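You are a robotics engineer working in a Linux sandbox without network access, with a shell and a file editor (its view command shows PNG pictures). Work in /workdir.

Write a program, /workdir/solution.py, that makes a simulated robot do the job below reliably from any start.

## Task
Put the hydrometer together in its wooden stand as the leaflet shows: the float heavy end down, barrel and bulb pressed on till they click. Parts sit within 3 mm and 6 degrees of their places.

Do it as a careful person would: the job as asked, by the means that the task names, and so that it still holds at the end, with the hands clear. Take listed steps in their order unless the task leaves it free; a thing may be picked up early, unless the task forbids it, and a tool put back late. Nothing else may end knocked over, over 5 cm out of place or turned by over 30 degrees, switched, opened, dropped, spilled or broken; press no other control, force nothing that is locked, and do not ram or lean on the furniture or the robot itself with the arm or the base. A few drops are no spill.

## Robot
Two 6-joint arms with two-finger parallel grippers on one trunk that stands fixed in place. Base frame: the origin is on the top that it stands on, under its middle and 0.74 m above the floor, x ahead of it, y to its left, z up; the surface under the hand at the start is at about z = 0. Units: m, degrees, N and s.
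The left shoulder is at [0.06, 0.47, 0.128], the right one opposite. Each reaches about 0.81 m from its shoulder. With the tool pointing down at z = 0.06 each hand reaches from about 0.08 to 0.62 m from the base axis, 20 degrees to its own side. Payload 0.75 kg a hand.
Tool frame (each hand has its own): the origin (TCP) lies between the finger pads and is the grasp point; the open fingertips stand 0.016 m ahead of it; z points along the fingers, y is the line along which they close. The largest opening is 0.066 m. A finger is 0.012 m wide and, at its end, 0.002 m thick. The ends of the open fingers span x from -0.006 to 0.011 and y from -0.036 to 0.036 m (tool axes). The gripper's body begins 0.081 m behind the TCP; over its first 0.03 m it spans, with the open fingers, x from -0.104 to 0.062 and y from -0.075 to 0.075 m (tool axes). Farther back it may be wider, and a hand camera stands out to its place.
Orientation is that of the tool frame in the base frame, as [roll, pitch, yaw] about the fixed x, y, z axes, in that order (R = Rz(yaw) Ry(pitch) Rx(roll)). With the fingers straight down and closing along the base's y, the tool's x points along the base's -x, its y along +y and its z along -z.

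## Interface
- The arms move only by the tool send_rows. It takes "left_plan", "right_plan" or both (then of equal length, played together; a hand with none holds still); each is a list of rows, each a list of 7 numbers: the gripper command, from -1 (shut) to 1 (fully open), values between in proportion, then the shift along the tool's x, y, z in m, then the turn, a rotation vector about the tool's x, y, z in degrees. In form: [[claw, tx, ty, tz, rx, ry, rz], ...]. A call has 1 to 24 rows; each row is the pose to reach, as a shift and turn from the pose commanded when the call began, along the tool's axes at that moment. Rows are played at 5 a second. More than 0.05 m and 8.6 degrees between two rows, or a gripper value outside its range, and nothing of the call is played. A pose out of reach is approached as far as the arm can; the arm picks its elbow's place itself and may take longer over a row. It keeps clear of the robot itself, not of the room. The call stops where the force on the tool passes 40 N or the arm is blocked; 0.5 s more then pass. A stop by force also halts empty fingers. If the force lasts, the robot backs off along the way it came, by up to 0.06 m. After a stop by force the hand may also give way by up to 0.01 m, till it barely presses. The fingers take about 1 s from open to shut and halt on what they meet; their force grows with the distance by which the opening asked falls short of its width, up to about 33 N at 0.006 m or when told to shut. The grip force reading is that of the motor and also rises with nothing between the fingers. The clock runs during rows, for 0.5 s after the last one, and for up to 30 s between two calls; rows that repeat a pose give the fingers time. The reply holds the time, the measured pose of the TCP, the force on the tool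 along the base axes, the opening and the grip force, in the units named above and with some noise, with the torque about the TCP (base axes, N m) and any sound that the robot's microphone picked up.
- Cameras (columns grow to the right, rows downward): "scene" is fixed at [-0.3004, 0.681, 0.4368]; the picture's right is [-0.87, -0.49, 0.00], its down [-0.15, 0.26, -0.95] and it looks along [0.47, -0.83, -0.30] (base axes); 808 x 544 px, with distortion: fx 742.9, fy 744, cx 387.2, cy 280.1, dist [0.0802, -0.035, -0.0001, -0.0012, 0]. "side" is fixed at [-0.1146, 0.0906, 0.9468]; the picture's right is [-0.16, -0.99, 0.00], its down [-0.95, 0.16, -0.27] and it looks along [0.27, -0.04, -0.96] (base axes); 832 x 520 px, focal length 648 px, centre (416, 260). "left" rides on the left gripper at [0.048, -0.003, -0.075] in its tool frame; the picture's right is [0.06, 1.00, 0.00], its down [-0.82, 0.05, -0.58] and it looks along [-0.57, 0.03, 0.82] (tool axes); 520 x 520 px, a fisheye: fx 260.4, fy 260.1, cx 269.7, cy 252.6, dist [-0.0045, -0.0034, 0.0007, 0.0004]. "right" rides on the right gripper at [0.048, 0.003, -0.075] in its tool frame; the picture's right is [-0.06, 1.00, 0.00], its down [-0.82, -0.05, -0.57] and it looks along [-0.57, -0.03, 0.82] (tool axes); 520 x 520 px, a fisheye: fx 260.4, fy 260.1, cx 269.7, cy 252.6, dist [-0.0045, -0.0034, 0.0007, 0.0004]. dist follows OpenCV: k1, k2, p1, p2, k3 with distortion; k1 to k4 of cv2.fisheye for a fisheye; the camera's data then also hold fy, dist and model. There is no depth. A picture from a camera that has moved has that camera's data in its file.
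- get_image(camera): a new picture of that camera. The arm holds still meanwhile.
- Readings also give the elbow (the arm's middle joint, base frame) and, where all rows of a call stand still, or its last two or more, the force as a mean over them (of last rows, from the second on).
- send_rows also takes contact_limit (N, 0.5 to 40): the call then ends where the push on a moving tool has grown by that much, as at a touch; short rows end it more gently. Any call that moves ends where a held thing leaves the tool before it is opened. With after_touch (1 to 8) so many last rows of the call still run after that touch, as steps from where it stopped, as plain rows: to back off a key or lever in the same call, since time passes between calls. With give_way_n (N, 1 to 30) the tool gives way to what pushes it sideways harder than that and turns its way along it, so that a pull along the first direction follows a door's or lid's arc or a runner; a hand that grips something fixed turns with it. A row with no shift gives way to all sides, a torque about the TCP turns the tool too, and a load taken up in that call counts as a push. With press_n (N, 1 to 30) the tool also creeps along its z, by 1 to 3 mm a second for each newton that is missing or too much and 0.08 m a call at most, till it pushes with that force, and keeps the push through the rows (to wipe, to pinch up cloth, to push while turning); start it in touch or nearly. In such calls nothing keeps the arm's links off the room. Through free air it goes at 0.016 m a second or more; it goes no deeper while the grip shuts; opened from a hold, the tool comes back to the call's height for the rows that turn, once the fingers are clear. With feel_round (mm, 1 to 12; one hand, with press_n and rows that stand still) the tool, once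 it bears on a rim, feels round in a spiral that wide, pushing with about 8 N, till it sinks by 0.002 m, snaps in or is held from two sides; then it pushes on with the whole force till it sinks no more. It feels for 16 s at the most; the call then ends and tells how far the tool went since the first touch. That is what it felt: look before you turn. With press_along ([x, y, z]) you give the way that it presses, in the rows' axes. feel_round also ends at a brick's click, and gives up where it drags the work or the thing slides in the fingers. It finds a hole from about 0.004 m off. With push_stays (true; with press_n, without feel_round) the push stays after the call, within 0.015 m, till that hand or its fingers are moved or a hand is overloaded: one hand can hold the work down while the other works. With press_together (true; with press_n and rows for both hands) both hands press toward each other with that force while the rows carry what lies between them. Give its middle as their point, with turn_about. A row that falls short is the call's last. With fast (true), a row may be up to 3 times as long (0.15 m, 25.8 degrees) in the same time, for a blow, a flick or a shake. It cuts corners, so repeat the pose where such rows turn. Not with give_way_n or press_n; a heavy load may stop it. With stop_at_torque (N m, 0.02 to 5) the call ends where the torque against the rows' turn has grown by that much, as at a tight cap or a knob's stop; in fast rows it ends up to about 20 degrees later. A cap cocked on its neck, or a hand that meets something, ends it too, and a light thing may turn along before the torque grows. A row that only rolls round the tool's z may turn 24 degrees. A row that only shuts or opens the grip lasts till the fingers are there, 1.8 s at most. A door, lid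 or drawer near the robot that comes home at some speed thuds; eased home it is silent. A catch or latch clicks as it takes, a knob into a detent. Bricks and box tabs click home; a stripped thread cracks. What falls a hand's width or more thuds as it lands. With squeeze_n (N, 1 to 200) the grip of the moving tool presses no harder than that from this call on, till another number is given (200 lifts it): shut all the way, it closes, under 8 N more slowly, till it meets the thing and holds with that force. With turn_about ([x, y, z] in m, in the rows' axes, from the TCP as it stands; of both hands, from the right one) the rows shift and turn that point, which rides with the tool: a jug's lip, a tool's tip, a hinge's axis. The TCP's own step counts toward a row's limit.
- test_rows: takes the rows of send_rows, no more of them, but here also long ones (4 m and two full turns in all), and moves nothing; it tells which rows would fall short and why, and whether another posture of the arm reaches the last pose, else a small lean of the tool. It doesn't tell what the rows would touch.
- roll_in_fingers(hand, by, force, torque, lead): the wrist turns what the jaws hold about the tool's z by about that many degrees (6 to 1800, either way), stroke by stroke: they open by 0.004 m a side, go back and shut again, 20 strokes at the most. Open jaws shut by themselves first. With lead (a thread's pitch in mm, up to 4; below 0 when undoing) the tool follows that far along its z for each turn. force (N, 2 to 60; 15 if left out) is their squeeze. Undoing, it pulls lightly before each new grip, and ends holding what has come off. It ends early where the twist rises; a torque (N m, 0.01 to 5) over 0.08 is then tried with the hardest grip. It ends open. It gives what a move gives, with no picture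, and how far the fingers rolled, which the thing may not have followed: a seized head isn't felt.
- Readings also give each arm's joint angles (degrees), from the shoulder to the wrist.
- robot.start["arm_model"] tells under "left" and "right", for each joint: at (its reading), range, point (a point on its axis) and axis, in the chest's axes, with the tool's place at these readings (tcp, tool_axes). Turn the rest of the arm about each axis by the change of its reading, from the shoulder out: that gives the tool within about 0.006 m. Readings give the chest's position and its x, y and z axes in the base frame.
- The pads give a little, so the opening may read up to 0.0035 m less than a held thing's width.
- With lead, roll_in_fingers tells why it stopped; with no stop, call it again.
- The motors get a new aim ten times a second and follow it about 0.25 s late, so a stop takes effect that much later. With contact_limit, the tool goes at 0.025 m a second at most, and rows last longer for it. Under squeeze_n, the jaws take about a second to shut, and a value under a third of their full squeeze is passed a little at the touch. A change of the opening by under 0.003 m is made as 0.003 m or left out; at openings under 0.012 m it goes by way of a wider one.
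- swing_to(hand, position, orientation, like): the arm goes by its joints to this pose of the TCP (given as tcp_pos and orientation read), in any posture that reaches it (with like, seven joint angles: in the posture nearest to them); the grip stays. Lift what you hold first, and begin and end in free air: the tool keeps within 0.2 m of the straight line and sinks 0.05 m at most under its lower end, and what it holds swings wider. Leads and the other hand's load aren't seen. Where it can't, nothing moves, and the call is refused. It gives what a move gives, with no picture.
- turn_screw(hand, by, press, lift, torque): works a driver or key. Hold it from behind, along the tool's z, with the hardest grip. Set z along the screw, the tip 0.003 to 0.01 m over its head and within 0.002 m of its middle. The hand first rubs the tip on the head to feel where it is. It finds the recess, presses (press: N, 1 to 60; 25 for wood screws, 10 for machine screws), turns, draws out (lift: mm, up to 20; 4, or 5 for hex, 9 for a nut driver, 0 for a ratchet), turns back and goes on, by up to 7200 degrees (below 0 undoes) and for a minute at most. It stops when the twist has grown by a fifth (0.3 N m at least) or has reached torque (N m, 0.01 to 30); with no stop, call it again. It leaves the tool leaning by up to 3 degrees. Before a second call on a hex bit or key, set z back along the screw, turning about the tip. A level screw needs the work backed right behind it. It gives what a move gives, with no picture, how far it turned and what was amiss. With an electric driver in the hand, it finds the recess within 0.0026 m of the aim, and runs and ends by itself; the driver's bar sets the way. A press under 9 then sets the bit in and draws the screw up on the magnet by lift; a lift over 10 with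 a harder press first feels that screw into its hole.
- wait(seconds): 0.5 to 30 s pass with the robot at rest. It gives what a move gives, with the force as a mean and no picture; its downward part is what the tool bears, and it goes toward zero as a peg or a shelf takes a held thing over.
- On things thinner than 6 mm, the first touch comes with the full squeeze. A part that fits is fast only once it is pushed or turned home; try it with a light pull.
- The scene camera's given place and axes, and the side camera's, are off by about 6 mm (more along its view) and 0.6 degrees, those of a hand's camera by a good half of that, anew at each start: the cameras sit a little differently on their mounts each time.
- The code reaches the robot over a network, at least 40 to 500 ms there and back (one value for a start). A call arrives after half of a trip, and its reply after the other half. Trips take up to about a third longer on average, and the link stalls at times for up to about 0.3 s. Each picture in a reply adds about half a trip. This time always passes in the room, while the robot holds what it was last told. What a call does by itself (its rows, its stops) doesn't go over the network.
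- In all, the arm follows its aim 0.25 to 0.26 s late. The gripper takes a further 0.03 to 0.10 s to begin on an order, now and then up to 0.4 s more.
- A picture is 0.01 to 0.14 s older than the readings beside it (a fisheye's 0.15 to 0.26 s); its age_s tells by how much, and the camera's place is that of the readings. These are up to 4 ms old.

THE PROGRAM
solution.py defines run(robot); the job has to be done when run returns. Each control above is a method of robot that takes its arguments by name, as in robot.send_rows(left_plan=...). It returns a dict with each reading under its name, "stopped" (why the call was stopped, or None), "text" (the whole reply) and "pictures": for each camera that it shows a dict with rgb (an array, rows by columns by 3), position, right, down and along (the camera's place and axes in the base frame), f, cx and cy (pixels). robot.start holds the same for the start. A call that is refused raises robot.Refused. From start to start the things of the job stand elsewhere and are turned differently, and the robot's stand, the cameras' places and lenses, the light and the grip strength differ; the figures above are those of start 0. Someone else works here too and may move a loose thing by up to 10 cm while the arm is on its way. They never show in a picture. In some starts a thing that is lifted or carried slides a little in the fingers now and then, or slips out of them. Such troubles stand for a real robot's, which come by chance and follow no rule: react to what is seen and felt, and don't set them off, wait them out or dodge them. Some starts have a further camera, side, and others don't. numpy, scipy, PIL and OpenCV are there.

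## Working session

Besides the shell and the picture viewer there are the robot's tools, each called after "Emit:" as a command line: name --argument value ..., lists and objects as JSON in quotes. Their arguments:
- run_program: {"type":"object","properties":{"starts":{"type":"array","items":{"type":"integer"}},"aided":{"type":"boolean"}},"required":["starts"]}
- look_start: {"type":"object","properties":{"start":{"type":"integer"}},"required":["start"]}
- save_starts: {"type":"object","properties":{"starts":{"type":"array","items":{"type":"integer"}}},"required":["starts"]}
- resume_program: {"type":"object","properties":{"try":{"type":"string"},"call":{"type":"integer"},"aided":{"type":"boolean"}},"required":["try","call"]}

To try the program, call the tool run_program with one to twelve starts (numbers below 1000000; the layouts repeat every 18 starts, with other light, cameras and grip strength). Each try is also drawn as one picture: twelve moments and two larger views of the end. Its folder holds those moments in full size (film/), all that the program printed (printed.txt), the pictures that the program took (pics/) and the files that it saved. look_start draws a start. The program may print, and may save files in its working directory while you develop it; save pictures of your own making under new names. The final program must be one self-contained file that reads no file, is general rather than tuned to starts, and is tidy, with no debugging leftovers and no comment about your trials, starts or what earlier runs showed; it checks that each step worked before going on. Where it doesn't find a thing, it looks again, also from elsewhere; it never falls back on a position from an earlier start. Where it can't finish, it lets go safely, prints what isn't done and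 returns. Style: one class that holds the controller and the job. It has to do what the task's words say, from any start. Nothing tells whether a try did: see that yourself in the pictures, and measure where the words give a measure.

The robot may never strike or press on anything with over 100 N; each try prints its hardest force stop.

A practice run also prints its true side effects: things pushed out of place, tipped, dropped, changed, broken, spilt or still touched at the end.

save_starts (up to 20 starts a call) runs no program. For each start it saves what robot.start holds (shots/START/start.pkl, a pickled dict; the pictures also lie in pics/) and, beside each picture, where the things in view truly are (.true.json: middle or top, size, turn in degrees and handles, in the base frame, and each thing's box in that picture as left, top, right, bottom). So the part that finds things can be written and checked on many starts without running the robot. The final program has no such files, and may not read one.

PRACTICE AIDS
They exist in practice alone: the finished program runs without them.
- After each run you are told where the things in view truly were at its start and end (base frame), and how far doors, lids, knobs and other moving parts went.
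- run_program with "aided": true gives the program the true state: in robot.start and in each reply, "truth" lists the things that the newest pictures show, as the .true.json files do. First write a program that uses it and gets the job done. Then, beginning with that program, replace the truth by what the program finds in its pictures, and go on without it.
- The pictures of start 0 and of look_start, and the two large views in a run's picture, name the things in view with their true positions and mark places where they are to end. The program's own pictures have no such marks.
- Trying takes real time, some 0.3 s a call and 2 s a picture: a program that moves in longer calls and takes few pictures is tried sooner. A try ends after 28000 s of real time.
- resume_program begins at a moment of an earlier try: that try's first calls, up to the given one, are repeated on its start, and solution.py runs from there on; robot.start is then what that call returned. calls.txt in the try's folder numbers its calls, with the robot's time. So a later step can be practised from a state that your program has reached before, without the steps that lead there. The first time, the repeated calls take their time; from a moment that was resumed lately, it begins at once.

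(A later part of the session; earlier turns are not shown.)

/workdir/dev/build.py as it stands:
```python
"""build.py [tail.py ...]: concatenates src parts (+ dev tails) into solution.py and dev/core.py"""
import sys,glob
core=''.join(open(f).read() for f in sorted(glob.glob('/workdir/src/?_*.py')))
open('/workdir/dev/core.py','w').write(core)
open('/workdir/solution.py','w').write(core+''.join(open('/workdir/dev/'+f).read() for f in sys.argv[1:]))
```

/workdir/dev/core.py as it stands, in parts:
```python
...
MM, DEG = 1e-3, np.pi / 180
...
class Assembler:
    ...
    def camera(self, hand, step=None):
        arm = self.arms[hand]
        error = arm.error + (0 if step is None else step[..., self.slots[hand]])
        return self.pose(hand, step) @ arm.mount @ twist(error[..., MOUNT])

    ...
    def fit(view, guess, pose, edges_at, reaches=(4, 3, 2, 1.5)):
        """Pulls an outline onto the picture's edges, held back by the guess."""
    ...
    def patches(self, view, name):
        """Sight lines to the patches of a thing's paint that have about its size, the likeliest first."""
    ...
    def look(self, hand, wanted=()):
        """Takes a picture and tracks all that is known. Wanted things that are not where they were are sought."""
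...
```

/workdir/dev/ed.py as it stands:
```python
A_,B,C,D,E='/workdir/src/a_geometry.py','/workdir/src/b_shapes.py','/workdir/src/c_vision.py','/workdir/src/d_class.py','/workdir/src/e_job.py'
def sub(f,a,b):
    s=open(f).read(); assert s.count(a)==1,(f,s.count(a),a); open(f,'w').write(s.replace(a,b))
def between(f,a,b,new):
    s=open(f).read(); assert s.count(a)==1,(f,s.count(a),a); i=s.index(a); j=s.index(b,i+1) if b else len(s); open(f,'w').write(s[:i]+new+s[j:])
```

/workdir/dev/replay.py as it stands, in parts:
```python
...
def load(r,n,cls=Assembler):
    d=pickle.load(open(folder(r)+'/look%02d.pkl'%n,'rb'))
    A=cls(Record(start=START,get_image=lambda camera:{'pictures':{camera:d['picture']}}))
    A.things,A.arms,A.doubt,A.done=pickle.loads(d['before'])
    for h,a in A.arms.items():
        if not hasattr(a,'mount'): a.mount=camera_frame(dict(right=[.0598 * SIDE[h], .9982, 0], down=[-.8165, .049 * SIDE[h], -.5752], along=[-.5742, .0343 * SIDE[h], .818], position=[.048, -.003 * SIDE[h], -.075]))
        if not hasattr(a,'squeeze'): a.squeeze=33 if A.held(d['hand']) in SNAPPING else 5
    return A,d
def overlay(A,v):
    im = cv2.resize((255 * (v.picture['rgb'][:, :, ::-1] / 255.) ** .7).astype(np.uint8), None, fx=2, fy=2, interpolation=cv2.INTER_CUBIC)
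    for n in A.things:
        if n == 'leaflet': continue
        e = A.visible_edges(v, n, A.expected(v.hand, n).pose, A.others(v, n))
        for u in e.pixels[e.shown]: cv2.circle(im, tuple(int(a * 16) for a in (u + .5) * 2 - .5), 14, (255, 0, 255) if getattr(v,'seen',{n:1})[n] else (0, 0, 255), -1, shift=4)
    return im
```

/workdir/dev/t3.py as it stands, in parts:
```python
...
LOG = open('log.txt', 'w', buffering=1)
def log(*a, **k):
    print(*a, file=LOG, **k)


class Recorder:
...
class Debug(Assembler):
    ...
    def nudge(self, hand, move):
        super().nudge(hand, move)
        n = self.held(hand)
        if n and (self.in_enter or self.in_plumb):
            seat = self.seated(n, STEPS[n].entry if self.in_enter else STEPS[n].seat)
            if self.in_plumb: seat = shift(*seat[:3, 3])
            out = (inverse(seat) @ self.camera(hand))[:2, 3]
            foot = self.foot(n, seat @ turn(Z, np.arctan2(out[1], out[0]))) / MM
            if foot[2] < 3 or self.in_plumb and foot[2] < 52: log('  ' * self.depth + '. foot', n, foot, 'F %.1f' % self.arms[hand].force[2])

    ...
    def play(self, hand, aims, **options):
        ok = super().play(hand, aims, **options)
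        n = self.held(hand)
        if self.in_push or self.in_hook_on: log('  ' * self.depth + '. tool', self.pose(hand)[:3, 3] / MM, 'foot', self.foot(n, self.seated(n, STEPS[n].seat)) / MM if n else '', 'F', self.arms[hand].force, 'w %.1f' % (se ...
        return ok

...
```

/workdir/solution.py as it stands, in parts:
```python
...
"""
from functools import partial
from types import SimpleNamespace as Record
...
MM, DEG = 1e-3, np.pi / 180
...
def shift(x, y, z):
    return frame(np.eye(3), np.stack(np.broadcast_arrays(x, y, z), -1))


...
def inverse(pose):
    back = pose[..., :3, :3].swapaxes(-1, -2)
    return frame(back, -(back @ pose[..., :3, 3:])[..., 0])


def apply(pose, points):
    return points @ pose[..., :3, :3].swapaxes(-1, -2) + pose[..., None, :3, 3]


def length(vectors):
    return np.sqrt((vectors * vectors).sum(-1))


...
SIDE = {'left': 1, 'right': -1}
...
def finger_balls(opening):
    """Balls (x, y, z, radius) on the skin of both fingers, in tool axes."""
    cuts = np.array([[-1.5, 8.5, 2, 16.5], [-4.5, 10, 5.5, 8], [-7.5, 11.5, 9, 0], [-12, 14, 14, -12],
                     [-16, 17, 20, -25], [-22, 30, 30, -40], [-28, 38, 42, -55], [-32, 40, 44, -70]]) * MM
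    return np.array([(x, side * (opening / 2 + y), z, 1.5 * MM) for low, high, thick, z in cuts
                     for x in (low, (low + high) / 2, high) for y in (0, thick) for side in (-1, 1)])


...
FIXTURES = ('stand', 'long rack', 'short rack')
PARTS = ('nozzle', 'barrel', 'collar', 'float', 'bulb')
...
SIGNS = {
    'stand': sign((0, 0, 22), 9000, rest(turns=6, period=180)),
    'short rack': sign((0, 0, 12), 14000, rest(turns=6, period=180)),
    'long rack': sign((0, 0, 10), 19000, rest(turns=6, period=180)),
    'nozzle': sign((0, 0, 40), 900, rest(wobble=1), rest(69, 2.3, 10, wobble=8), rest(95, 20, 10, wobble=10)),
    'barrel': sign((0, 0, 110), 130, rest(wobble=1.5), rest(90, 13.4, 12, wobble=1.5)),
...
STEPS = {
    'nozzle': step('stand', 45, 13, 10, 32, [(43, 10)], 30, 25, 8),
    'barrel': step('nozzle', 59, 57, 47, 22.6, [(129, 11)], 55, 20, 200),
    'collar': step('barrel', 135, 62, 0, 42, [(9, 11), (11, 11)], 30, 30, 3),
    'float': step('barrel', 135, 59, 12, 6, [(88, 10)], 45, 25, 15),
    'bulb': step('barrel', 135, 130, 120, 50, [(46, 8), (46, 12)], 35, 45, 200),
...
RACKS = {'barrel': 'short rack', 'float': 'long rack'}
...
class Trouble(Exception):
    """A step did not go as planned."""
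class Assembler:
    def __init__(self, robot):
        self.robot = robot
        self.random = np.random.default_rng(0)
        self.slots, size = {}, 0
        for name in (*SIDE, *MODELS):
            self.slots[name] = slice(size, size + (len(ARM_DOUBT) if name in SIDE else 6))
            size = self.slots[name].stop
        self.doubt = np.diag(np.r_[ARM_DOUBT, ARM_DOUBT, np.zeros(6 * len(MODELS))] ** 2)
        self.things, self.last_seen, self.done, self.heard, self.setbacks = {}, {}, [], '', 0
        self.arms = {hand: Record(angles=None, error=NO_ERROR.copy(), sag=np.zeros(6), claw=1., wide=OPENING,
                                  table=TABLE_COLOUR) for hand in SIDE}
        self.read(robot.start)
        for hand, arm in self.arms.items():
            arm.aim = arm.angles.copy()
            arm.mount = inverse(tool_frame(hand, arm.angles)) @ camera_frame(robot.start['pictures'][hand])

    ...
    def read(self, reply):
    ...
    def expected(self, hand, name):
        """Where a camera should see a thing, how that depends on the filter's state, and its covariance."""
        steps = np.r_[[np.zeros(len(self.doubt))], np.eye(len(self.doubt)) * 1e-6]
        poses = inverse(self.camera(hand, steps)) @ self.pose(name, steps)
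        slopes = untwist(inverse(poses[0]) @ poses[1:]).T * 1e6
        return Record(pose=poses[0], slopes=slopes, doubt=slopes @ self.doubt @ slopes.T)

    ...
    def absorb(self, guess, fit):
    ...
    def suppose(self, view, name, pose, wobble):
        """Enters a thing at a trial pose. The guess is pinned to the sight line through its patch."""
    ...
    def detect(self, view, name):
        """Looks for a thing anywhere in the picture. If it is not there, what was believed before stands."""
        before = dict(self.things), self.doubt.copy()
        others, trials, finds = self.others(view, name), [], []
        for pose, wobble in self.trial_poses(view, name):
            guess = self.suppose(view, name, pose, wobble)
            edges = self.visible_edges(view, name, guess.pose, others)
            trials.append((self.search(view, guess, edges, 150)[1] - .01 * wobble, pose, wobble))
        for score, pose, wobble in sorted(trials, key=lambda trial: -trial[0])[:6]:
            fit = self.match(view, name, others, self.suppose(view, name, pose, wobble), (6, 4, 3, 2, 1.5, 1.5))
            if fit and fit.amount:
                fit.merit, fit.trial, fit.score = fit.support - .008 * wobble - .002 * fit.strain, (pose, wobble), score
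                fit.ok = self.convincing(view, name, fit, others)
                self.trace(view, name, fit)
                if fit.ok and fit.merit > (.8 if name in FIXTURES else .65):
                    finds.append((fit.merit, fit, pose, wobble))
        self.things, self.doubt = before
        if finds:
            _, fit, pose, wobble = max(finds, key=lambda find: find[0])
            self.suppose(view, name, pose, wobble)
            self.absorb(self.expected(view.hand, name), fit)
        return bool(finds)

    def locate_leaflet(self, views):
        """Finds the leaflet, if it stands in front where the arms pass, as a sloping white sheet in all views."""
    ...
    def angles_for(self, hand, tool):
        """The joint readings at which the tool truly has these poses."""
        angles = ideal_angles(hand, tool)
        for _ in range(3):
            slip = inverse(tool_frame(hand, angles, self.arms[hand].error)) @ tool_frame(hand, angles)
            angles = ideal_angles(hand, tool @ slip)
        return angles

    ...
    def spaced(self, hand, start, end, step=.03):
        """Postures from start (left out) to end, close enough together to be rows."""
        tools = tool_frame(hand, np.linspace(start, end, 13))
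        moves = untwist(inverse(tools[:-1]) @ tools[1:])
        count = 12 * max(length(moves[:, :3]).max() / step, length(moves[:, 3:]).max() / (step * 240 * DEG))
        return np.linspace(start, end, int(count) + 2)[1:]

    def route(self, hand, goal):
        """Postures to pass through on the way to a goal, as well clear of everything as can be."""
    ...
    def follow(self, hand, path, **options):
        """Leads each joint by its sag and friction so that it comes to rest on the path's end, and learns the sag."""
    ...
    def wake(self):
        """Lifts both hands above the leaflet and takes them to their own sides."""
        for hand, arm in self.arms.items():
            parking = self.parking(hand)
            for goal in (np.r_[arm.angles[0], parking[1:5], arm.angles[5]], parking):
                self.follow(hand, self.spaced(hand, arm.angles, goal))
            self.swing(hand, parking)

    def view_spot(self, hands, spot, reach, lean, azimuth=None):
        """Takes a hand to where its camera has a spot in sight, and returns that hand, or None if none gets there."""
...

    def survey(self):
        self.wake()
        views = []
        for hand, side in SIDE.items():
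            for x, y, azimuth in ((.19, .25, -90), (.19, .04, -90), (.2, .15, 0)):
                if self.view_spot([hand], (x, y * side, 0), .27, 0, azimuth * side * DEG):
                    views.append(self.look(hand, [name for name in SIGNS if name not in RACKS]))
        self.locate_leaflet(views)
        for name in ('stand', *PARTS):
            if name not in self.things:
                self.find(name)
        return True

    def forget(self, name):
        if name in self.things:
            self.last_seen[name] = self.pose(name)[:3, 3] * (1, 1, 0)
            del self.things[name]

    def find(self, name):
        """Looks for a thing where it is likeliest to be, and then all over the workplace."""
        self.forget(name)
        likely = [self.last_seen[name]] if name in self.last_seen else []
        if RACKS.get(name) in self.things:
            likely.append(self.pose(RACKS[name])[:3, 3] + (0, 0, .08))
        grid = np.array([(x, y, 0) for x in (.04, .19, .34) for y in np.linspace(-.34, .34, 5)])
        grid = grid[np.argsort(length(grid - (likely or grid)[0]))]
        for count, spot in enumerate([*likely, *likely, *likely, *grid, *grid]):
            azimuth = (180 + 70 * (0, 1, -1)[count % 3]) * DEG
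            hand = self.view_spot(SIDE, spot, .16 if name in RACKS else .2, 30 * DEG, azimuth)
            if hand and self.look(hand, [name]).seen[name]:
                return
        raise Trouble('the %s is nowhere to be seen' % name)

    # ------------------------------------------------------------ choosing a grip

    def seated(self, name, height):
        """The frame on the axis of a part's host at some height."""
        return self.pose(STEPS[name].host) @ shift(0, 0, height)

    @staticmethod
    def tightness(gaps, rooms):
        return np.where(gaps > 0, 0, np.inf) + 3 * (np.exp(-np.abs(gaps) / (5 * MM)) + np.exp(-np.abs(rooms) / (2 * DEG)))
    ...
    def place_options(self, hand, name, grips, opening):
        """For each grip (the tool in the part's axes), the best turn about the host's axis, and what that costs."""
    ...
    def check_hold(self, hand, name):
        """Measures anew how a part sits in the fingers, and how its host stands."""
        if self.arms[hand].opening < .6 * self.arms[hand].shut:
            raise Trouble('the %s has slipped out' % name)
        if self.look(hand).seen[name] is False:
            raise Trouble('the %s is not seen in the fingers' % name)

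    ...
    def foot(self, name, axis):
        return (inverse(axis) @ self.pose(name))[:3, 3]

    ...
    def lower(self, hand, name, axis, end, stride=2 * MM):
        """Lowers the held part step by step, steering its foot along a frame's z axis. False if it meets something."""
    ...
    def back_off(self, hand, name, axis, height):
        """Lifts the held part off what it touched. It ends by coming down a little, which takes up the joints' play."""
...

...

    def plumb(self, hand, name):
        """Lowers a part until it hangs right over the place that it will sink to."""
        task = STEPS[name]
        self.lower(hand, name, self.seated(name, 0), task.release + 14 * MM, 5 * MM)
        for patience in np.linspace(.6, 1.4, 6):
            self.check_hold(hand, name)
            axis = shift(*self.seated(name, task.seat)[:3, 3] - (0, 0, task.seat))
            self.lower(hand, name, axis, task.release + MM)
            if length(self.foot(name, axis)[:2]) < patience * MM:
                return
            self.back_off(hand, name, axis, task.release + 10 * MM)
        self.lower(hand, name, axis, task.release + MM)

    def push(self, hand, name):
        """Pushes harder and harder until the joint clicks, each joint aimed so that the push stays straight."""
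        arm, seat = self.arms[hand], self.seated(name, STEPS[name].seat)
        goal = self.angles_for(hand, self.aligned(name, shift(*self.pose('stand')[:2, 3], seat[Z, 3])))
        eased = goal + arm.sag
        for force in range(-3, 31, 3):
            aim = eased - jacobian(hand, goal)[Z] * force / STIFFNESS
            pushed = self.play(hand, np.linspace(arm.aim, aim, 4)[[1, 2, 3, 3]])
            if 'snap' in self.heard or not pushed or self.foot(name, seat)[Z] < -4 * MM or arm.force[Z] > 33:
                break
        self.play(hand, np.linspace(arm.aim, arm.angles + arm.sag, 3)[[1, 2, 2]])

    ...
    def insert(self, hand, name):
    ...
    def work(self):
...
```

View /workdir/v/b.png

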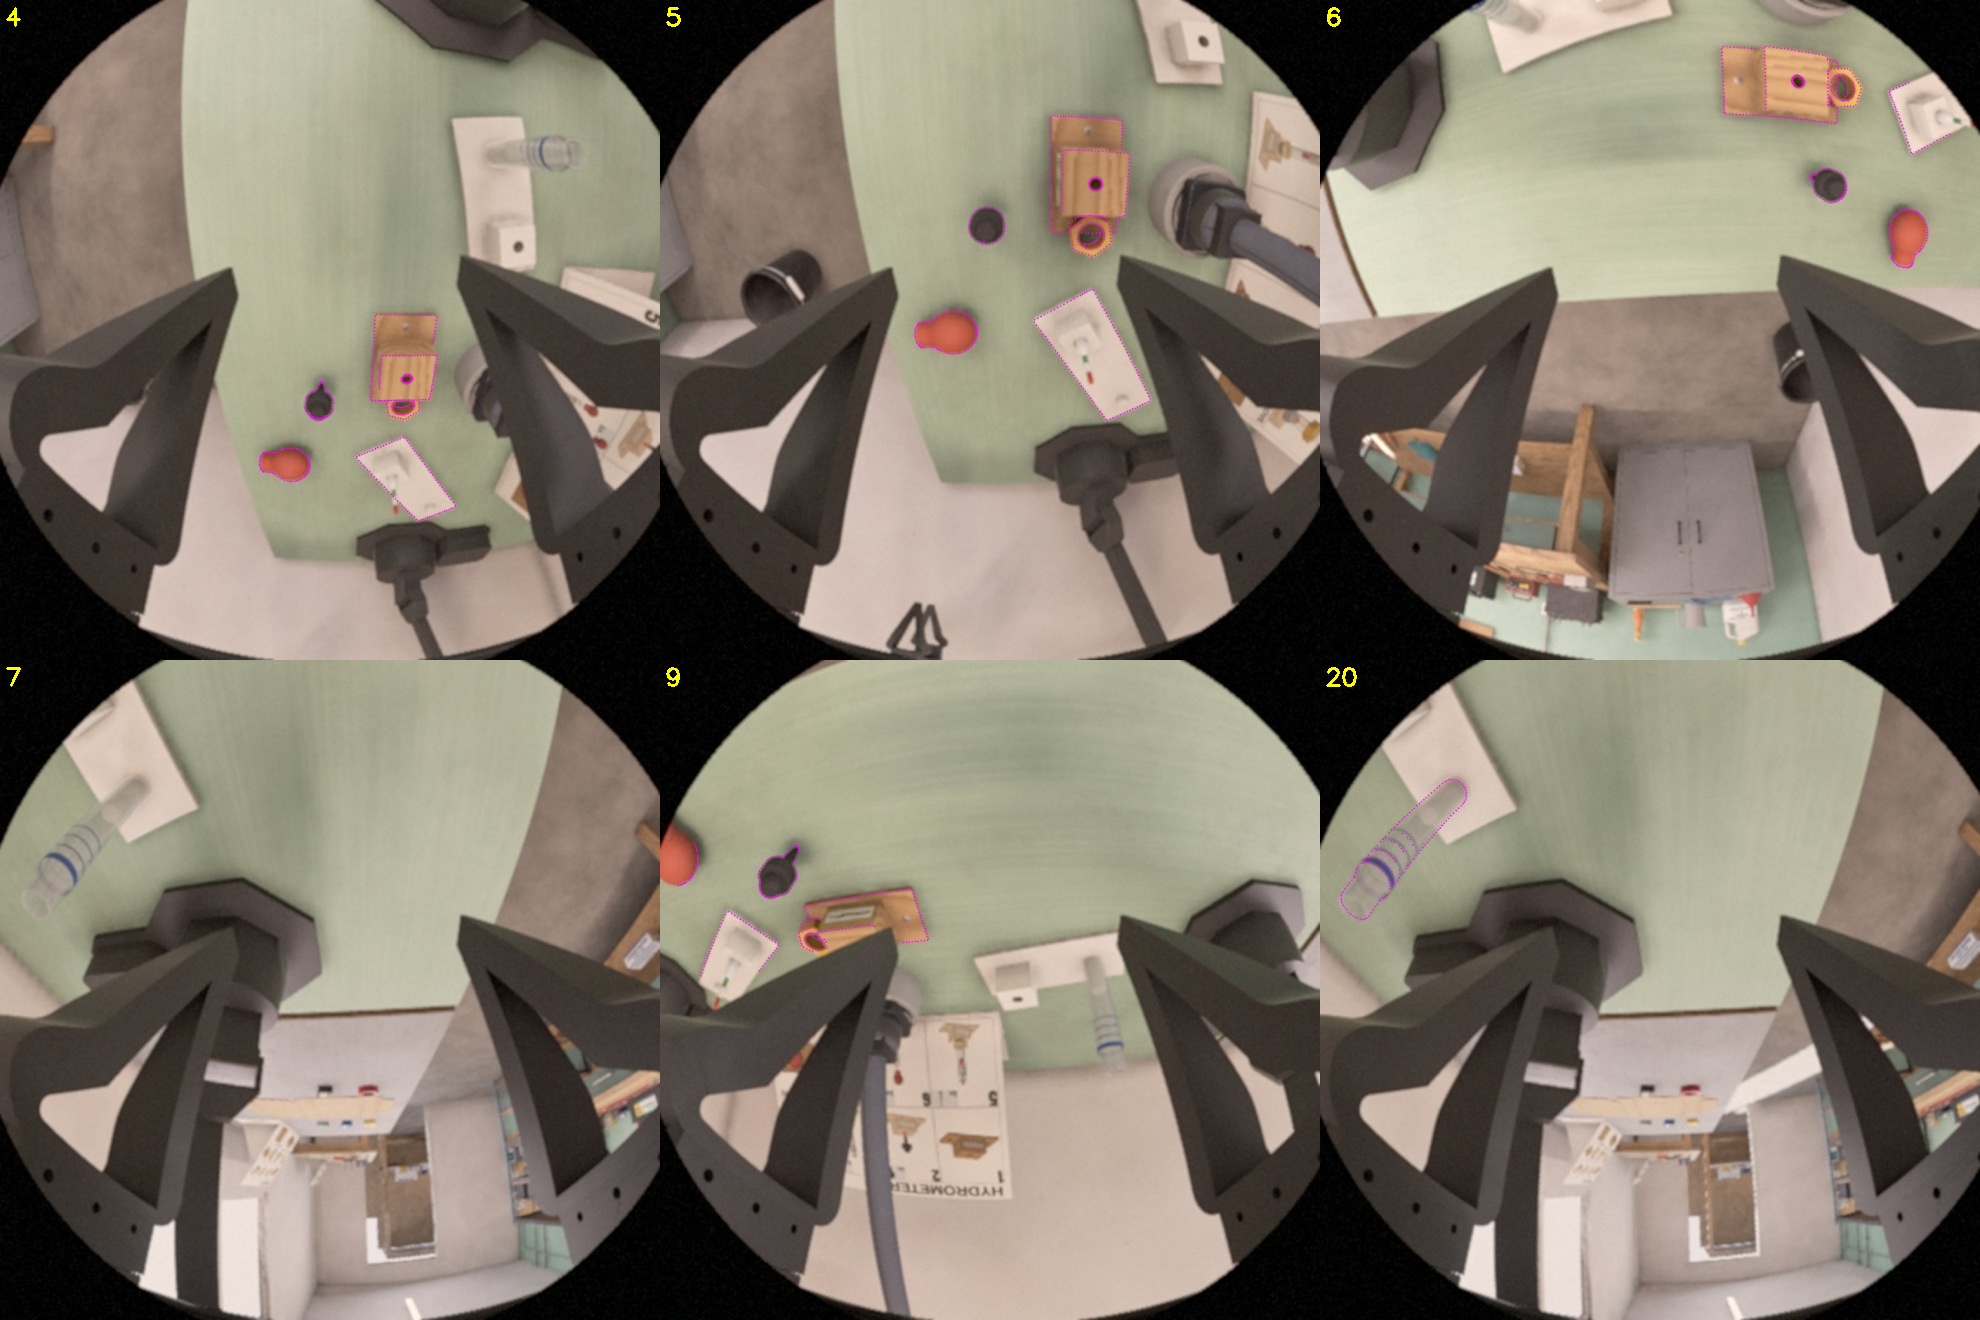

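View /workdir/v/a.png

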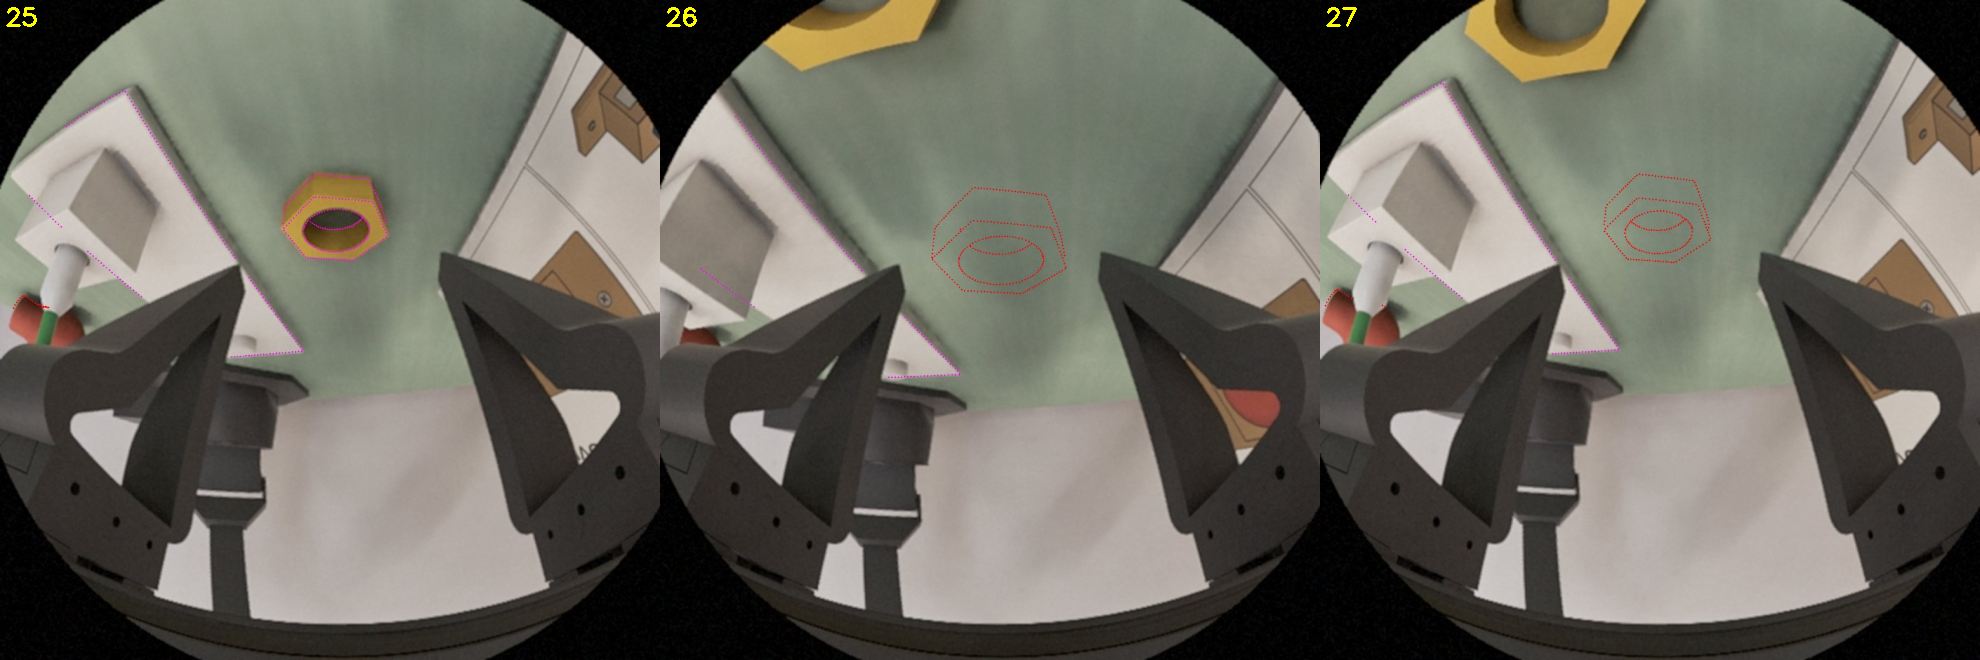

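```bash
cd /workdir/dev; cat > r1.py <<'E'
from replay import *
class T(Assembler):
    def trace(self,view,name,fit):
        if name==sys.argv[3]: print(name,'sup %.2f str %.1f amt %.0f'%(fit.support,fit.strain,fit.amount),{k:round(float(v),2) for k,v in vars(fit).items() if k in('merit','share','filled','paper','score','ok')}, (self.camera(view.hand)@fit.pose)[:3,3]/MM)
A,d=load(sys.argv[1],int(sys.argv[2]),T)
v=A.look(d['hand'],d['wanted']); print(v.seen, len(A.patches(v,sys.argv[3])))
pal=np.zeros((256,3),np.uint8); pal[:12]=[(128,128,128),(0,90,0),(30,100,160),(255,255,255),(0,0,0),(0,0,255),(0,255,255),(255,0,0),(255,255,0),(0,255,0),(0,160,160),(99,99,99)]; pal[255]=(60,0,60)
cv2.imwrite('/workdir/v/a.png',np.hstack([overlay(A,v),cv2.resize(pal[v.paints],None,fx=2,fy=2,interpolation=0)]))
E
python r1.py 29:146 4 'short rack'
```

```text
short rack sup 0.74 str 0.9 amt 95 {'merit': 0.74, 'score': 0.86, 'share': 0.81, 'filled': 0.99, 'paper': 0.03, 'ok': 1.0} [  17.8 -223.3    1.8]
short rack sup 0.75 str 2.2 amt 95 {'merit': 0.75, 'score': 0.79, 'share': 0.81, 'filled': 0.99, 'paper': 0.03, 'ok': 1.0} [  17.8 -223.3    2. ]
short rack sup 0.09 str 0.1 amt 114 {'merit': 0.09, 'score': 0.72, 'share': 0.99, 'filled': 0.44, 'paper': 0.31, 'ok': 0.0} [  13.6 -231.3    0.3]
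short rack sup 0.00 str 0.0 amt 88 {'merit': 0.0, 'score': 0.47, 'share': 0.86, 'filled': 0.23, 'paper': 0.16, 'ok': 0.0} [ 420.6 -330.4   -0. ]
short rack sup 0.00 str 0.0 amt 83 {'merit': 0.0, 'score': 0.41, 'share': 0.88, 'filled': 0.46, 'paper': 0.3, 'ok': 0.0} [ 420.6 -330.4   -0. ]
short rack sup 0.00 str 0.0 amt 76 {'merit': 0.0, 'score': 0.41, 'share': 0.79, 'filled': 0.37, 'paper': 0.21, 'ok': 0.0} [ 420.6 -330.4   -0. ]
{'stand': True, 'long rack': True, 'short rack': False, 'nozzle': True, 'barrel': False, 'collar': True, 'float': False, 'bulb': True} 3
```

View /workdir/v/a.png

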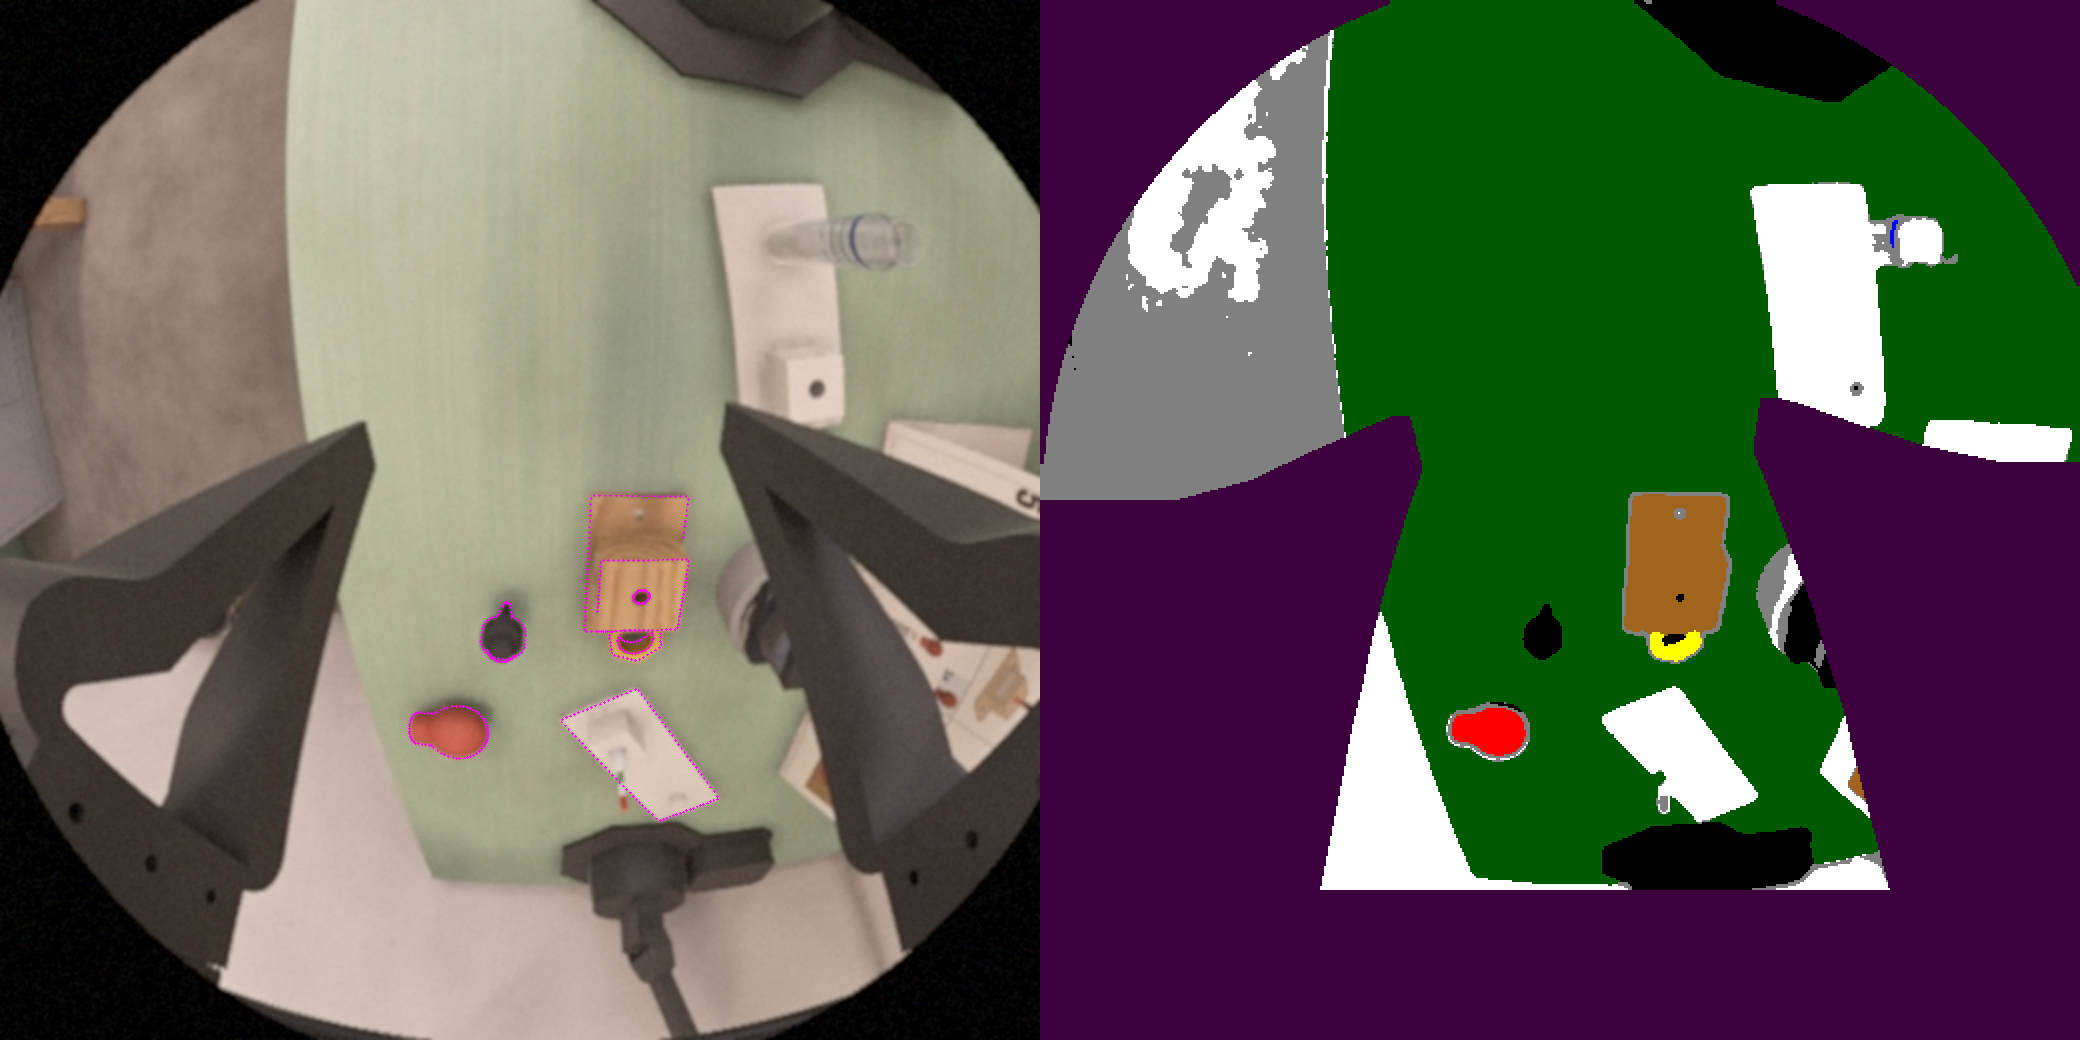

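```bash
cd /workdir; python - <<'E'
import sys; sys.path.insert(0,'dev')
from ed import *
between(E,"    def plumb(self","    def push(self",'''    def plumb(self, hand, name):
        """Lowers a part until it hangs right over the place that it will sink to, with the fingers off the rim."""
        task = STEPS[name]
        fingertips = apply(inverse(self.things[name].pose), finger_balls(0)[:, :3])[:, Z].min()
        release = task.entry - fingertips + 6 * MM
        self.lower(hand, name, self.seated(name, 0), release + 13 * MM, 5 * MM)
        for patience in np.linspace(.6, 1.4, 6):
            self.check_hold(hand, name)
            axis = shift(*self.seated(name, task.seat)[:3, 3] - (0, 0, task.seat))
            self.lower(hand, name, axis, release)
            if length(self.foot(name, axis)[:2]) < patience * MM:
                return
            self.back_off(hand, name, axis, release + 9 * MM)
        self.lower(hand, name, axis, release)

''')
sub(D,'''                if fit.ok and fit.merit > (.8 if name in FIXTURES else .65):
                    finds.append((fit.merit, fit, pose, wobble))
        self.things, self.doubt = before
        if finds:
            _, fit, pose, wobble = max(finds, key=lambda find: find[0])
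            self.suppose(view, name, pose, wobble)
            self.absorb(self.expected(view.hand, name), fit)
        return bool(finds)
''','''                if fit.ok and fit.merit > .5:
                    finds.append((fit.merit, fit, pose, wobble))
        self.things, self.doubt = before
        if not finds:
            return False
        merit, fit, pose, wobble = max(finds, key=lambda find: find[0])
        self.hints[name] = apply(self.camera(view.hand) @ fit.pose, SIGNS[name].mark / 2)[0]
        if merit < (.8 if name in FIXTURES else .65):
            return False
        self.suppose(view, name, pose, wobble)
        self.absorb(self.expected(view.hand, name), fit)
        return True
''')
sub(D,"self.things, self.last_seen, self.done","self.things, self.hints, self.done")
between(E,"    def survey(self","    # ------------------------------------------------------------ choosing",'''    def survey(self):
        self.wake()
        views = []
        for hand, side in SIDE.items():
            for x, y, azimuth in ((.19, .25, -90), (.19, .04, -90), (.2, .15, 0)):
                if self.view_spot([hand], (x, y * side, 0), .27, 0, azimuth * side * DEG):
                    views.append(self.look(hand, [name for name in SIGNS if name not in RACKS]))
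        self.locate_leaflet(views)
        for name in RACKS.values():
            if name not in self.things and name in self.hints:
                self.scan(name, [self.hints[name]] * 3)
        for name in ('stand', *PARTS):
            if name not in self.things:
                self.find(name)
        return True

    def forget(self, name):
        if name in self.things:
            self.hints[name] = self.pose(name)[:3, 3] * (1, 1, 0)
            del self.things[name]

    def scan(self, name, spots):
        """Looks at spots, from changing sides, until a thing is found. A glimpse of it is followed up at once."""
        wanted = [name] + [fixture for fixture in FIXTURES if fixture not in self.things]
        spots, glimpses = list(spots), 0
        self.hints.pop(name, None)
        for count in itertools.count():
            if name in self.hints and glimpses < 6:
                spots.insert(0, self.hints.pop(name))
                glimpses += 1
            if not spots:
                return False
            azimuth = (180 + 70 * (0, 1, -1)[count % 3]) * DEG
            hand = self.view_spot(SIDE, spots.pop(0), .16 if name in RACKS else .2, 30 * DEG, azimuth)
            if hand and self.look(hand, wanted).seen[name]:
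                return True

    def find(self, name):
        """Looks for a thing where it is likeliest to be, and then all over the workplace."""
        self.forget(name)
        likely = [self.hints[name]] if name in self.hints else []
        if RACKS.get(name) in self.things:
            likely.append(self.pose(RACKS[name])[:3, 3] + (0, 0, .08))
        grid = np.array([(x, y, 0) for x in (.04, .19, .34) for y in np.linspace(-.34, .34, 5)])
        grid = grid[np.argsort(length(grid - (likely or grid)[0]))]
        if not self.scan(name, [*likely, *likely, *likely, *grid, *grid]):
            raise Trouble('the %s is nowhere to be seen' % name)

''')
sub(A_,"from functools import partial","import itertools\nfrom functools import partial")
sub('dev/t3.py',"foot[2] < 52","foot[2] < 55")
E
cat > dev/t9.py <<'E'


class Dropper(Debug):
    """Drops one part on its way (which part and where depend on the start's first reading)."""
    dropped = False

    def enter(self, hand, name):
        if name == self.victim and not self.dropped:
            self.dropped = True; arm = self.arms[hand]; grip = inverse(self.things[name].pose)
            spin = self.place_options(hand, name, grip[None], arm.wide)[0][0]
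            goal = self.angles_for(hand, self.seated(name, STEPS[name].entry + 25 * MM) @ spin @ grip)
            path, a = [], arm.angles
            for via in self.route(hand, goal):
                path += list(self.spaced(hand, a, via)); a = via
            self.follow(hand, np.array(path[:max(1, int(len(path) * self.share))]))
            log('DROP', name, 'at', self.pose(name)[:3, 3] / MM)
            arm.claw = 1.; self.play(hand, np.array([arm.aim] * 4)); arm.claw = -1.
            raise Trouble('dropped for a test')
        return super().enter(hand, name)


def run(robot):
    R = Recorder(robot); A = Dropper(R); t = time.process_time()
    import os; s = int(os.getcwd().split('start')[-1])
    A.victim, A.share = PARTS[s % 5], (.15, .45, .7)[s // 5 % 3]
    print('victim', A.victim, A.share)
    try:
        A.work()
    except Exception:
        traceback.print_exc(); traceback.print_exc(file=LOG)
    log('END calls', R.calls, 'time', R.time, 'looks', A.count, 'cpu %.0f' % (time.process_time() - t), A.done)
E
python dev/build.py t3.py t9.py; python -c "import ast;ast.parse(open('solution.py').read())"
```

```text
(no output)
```

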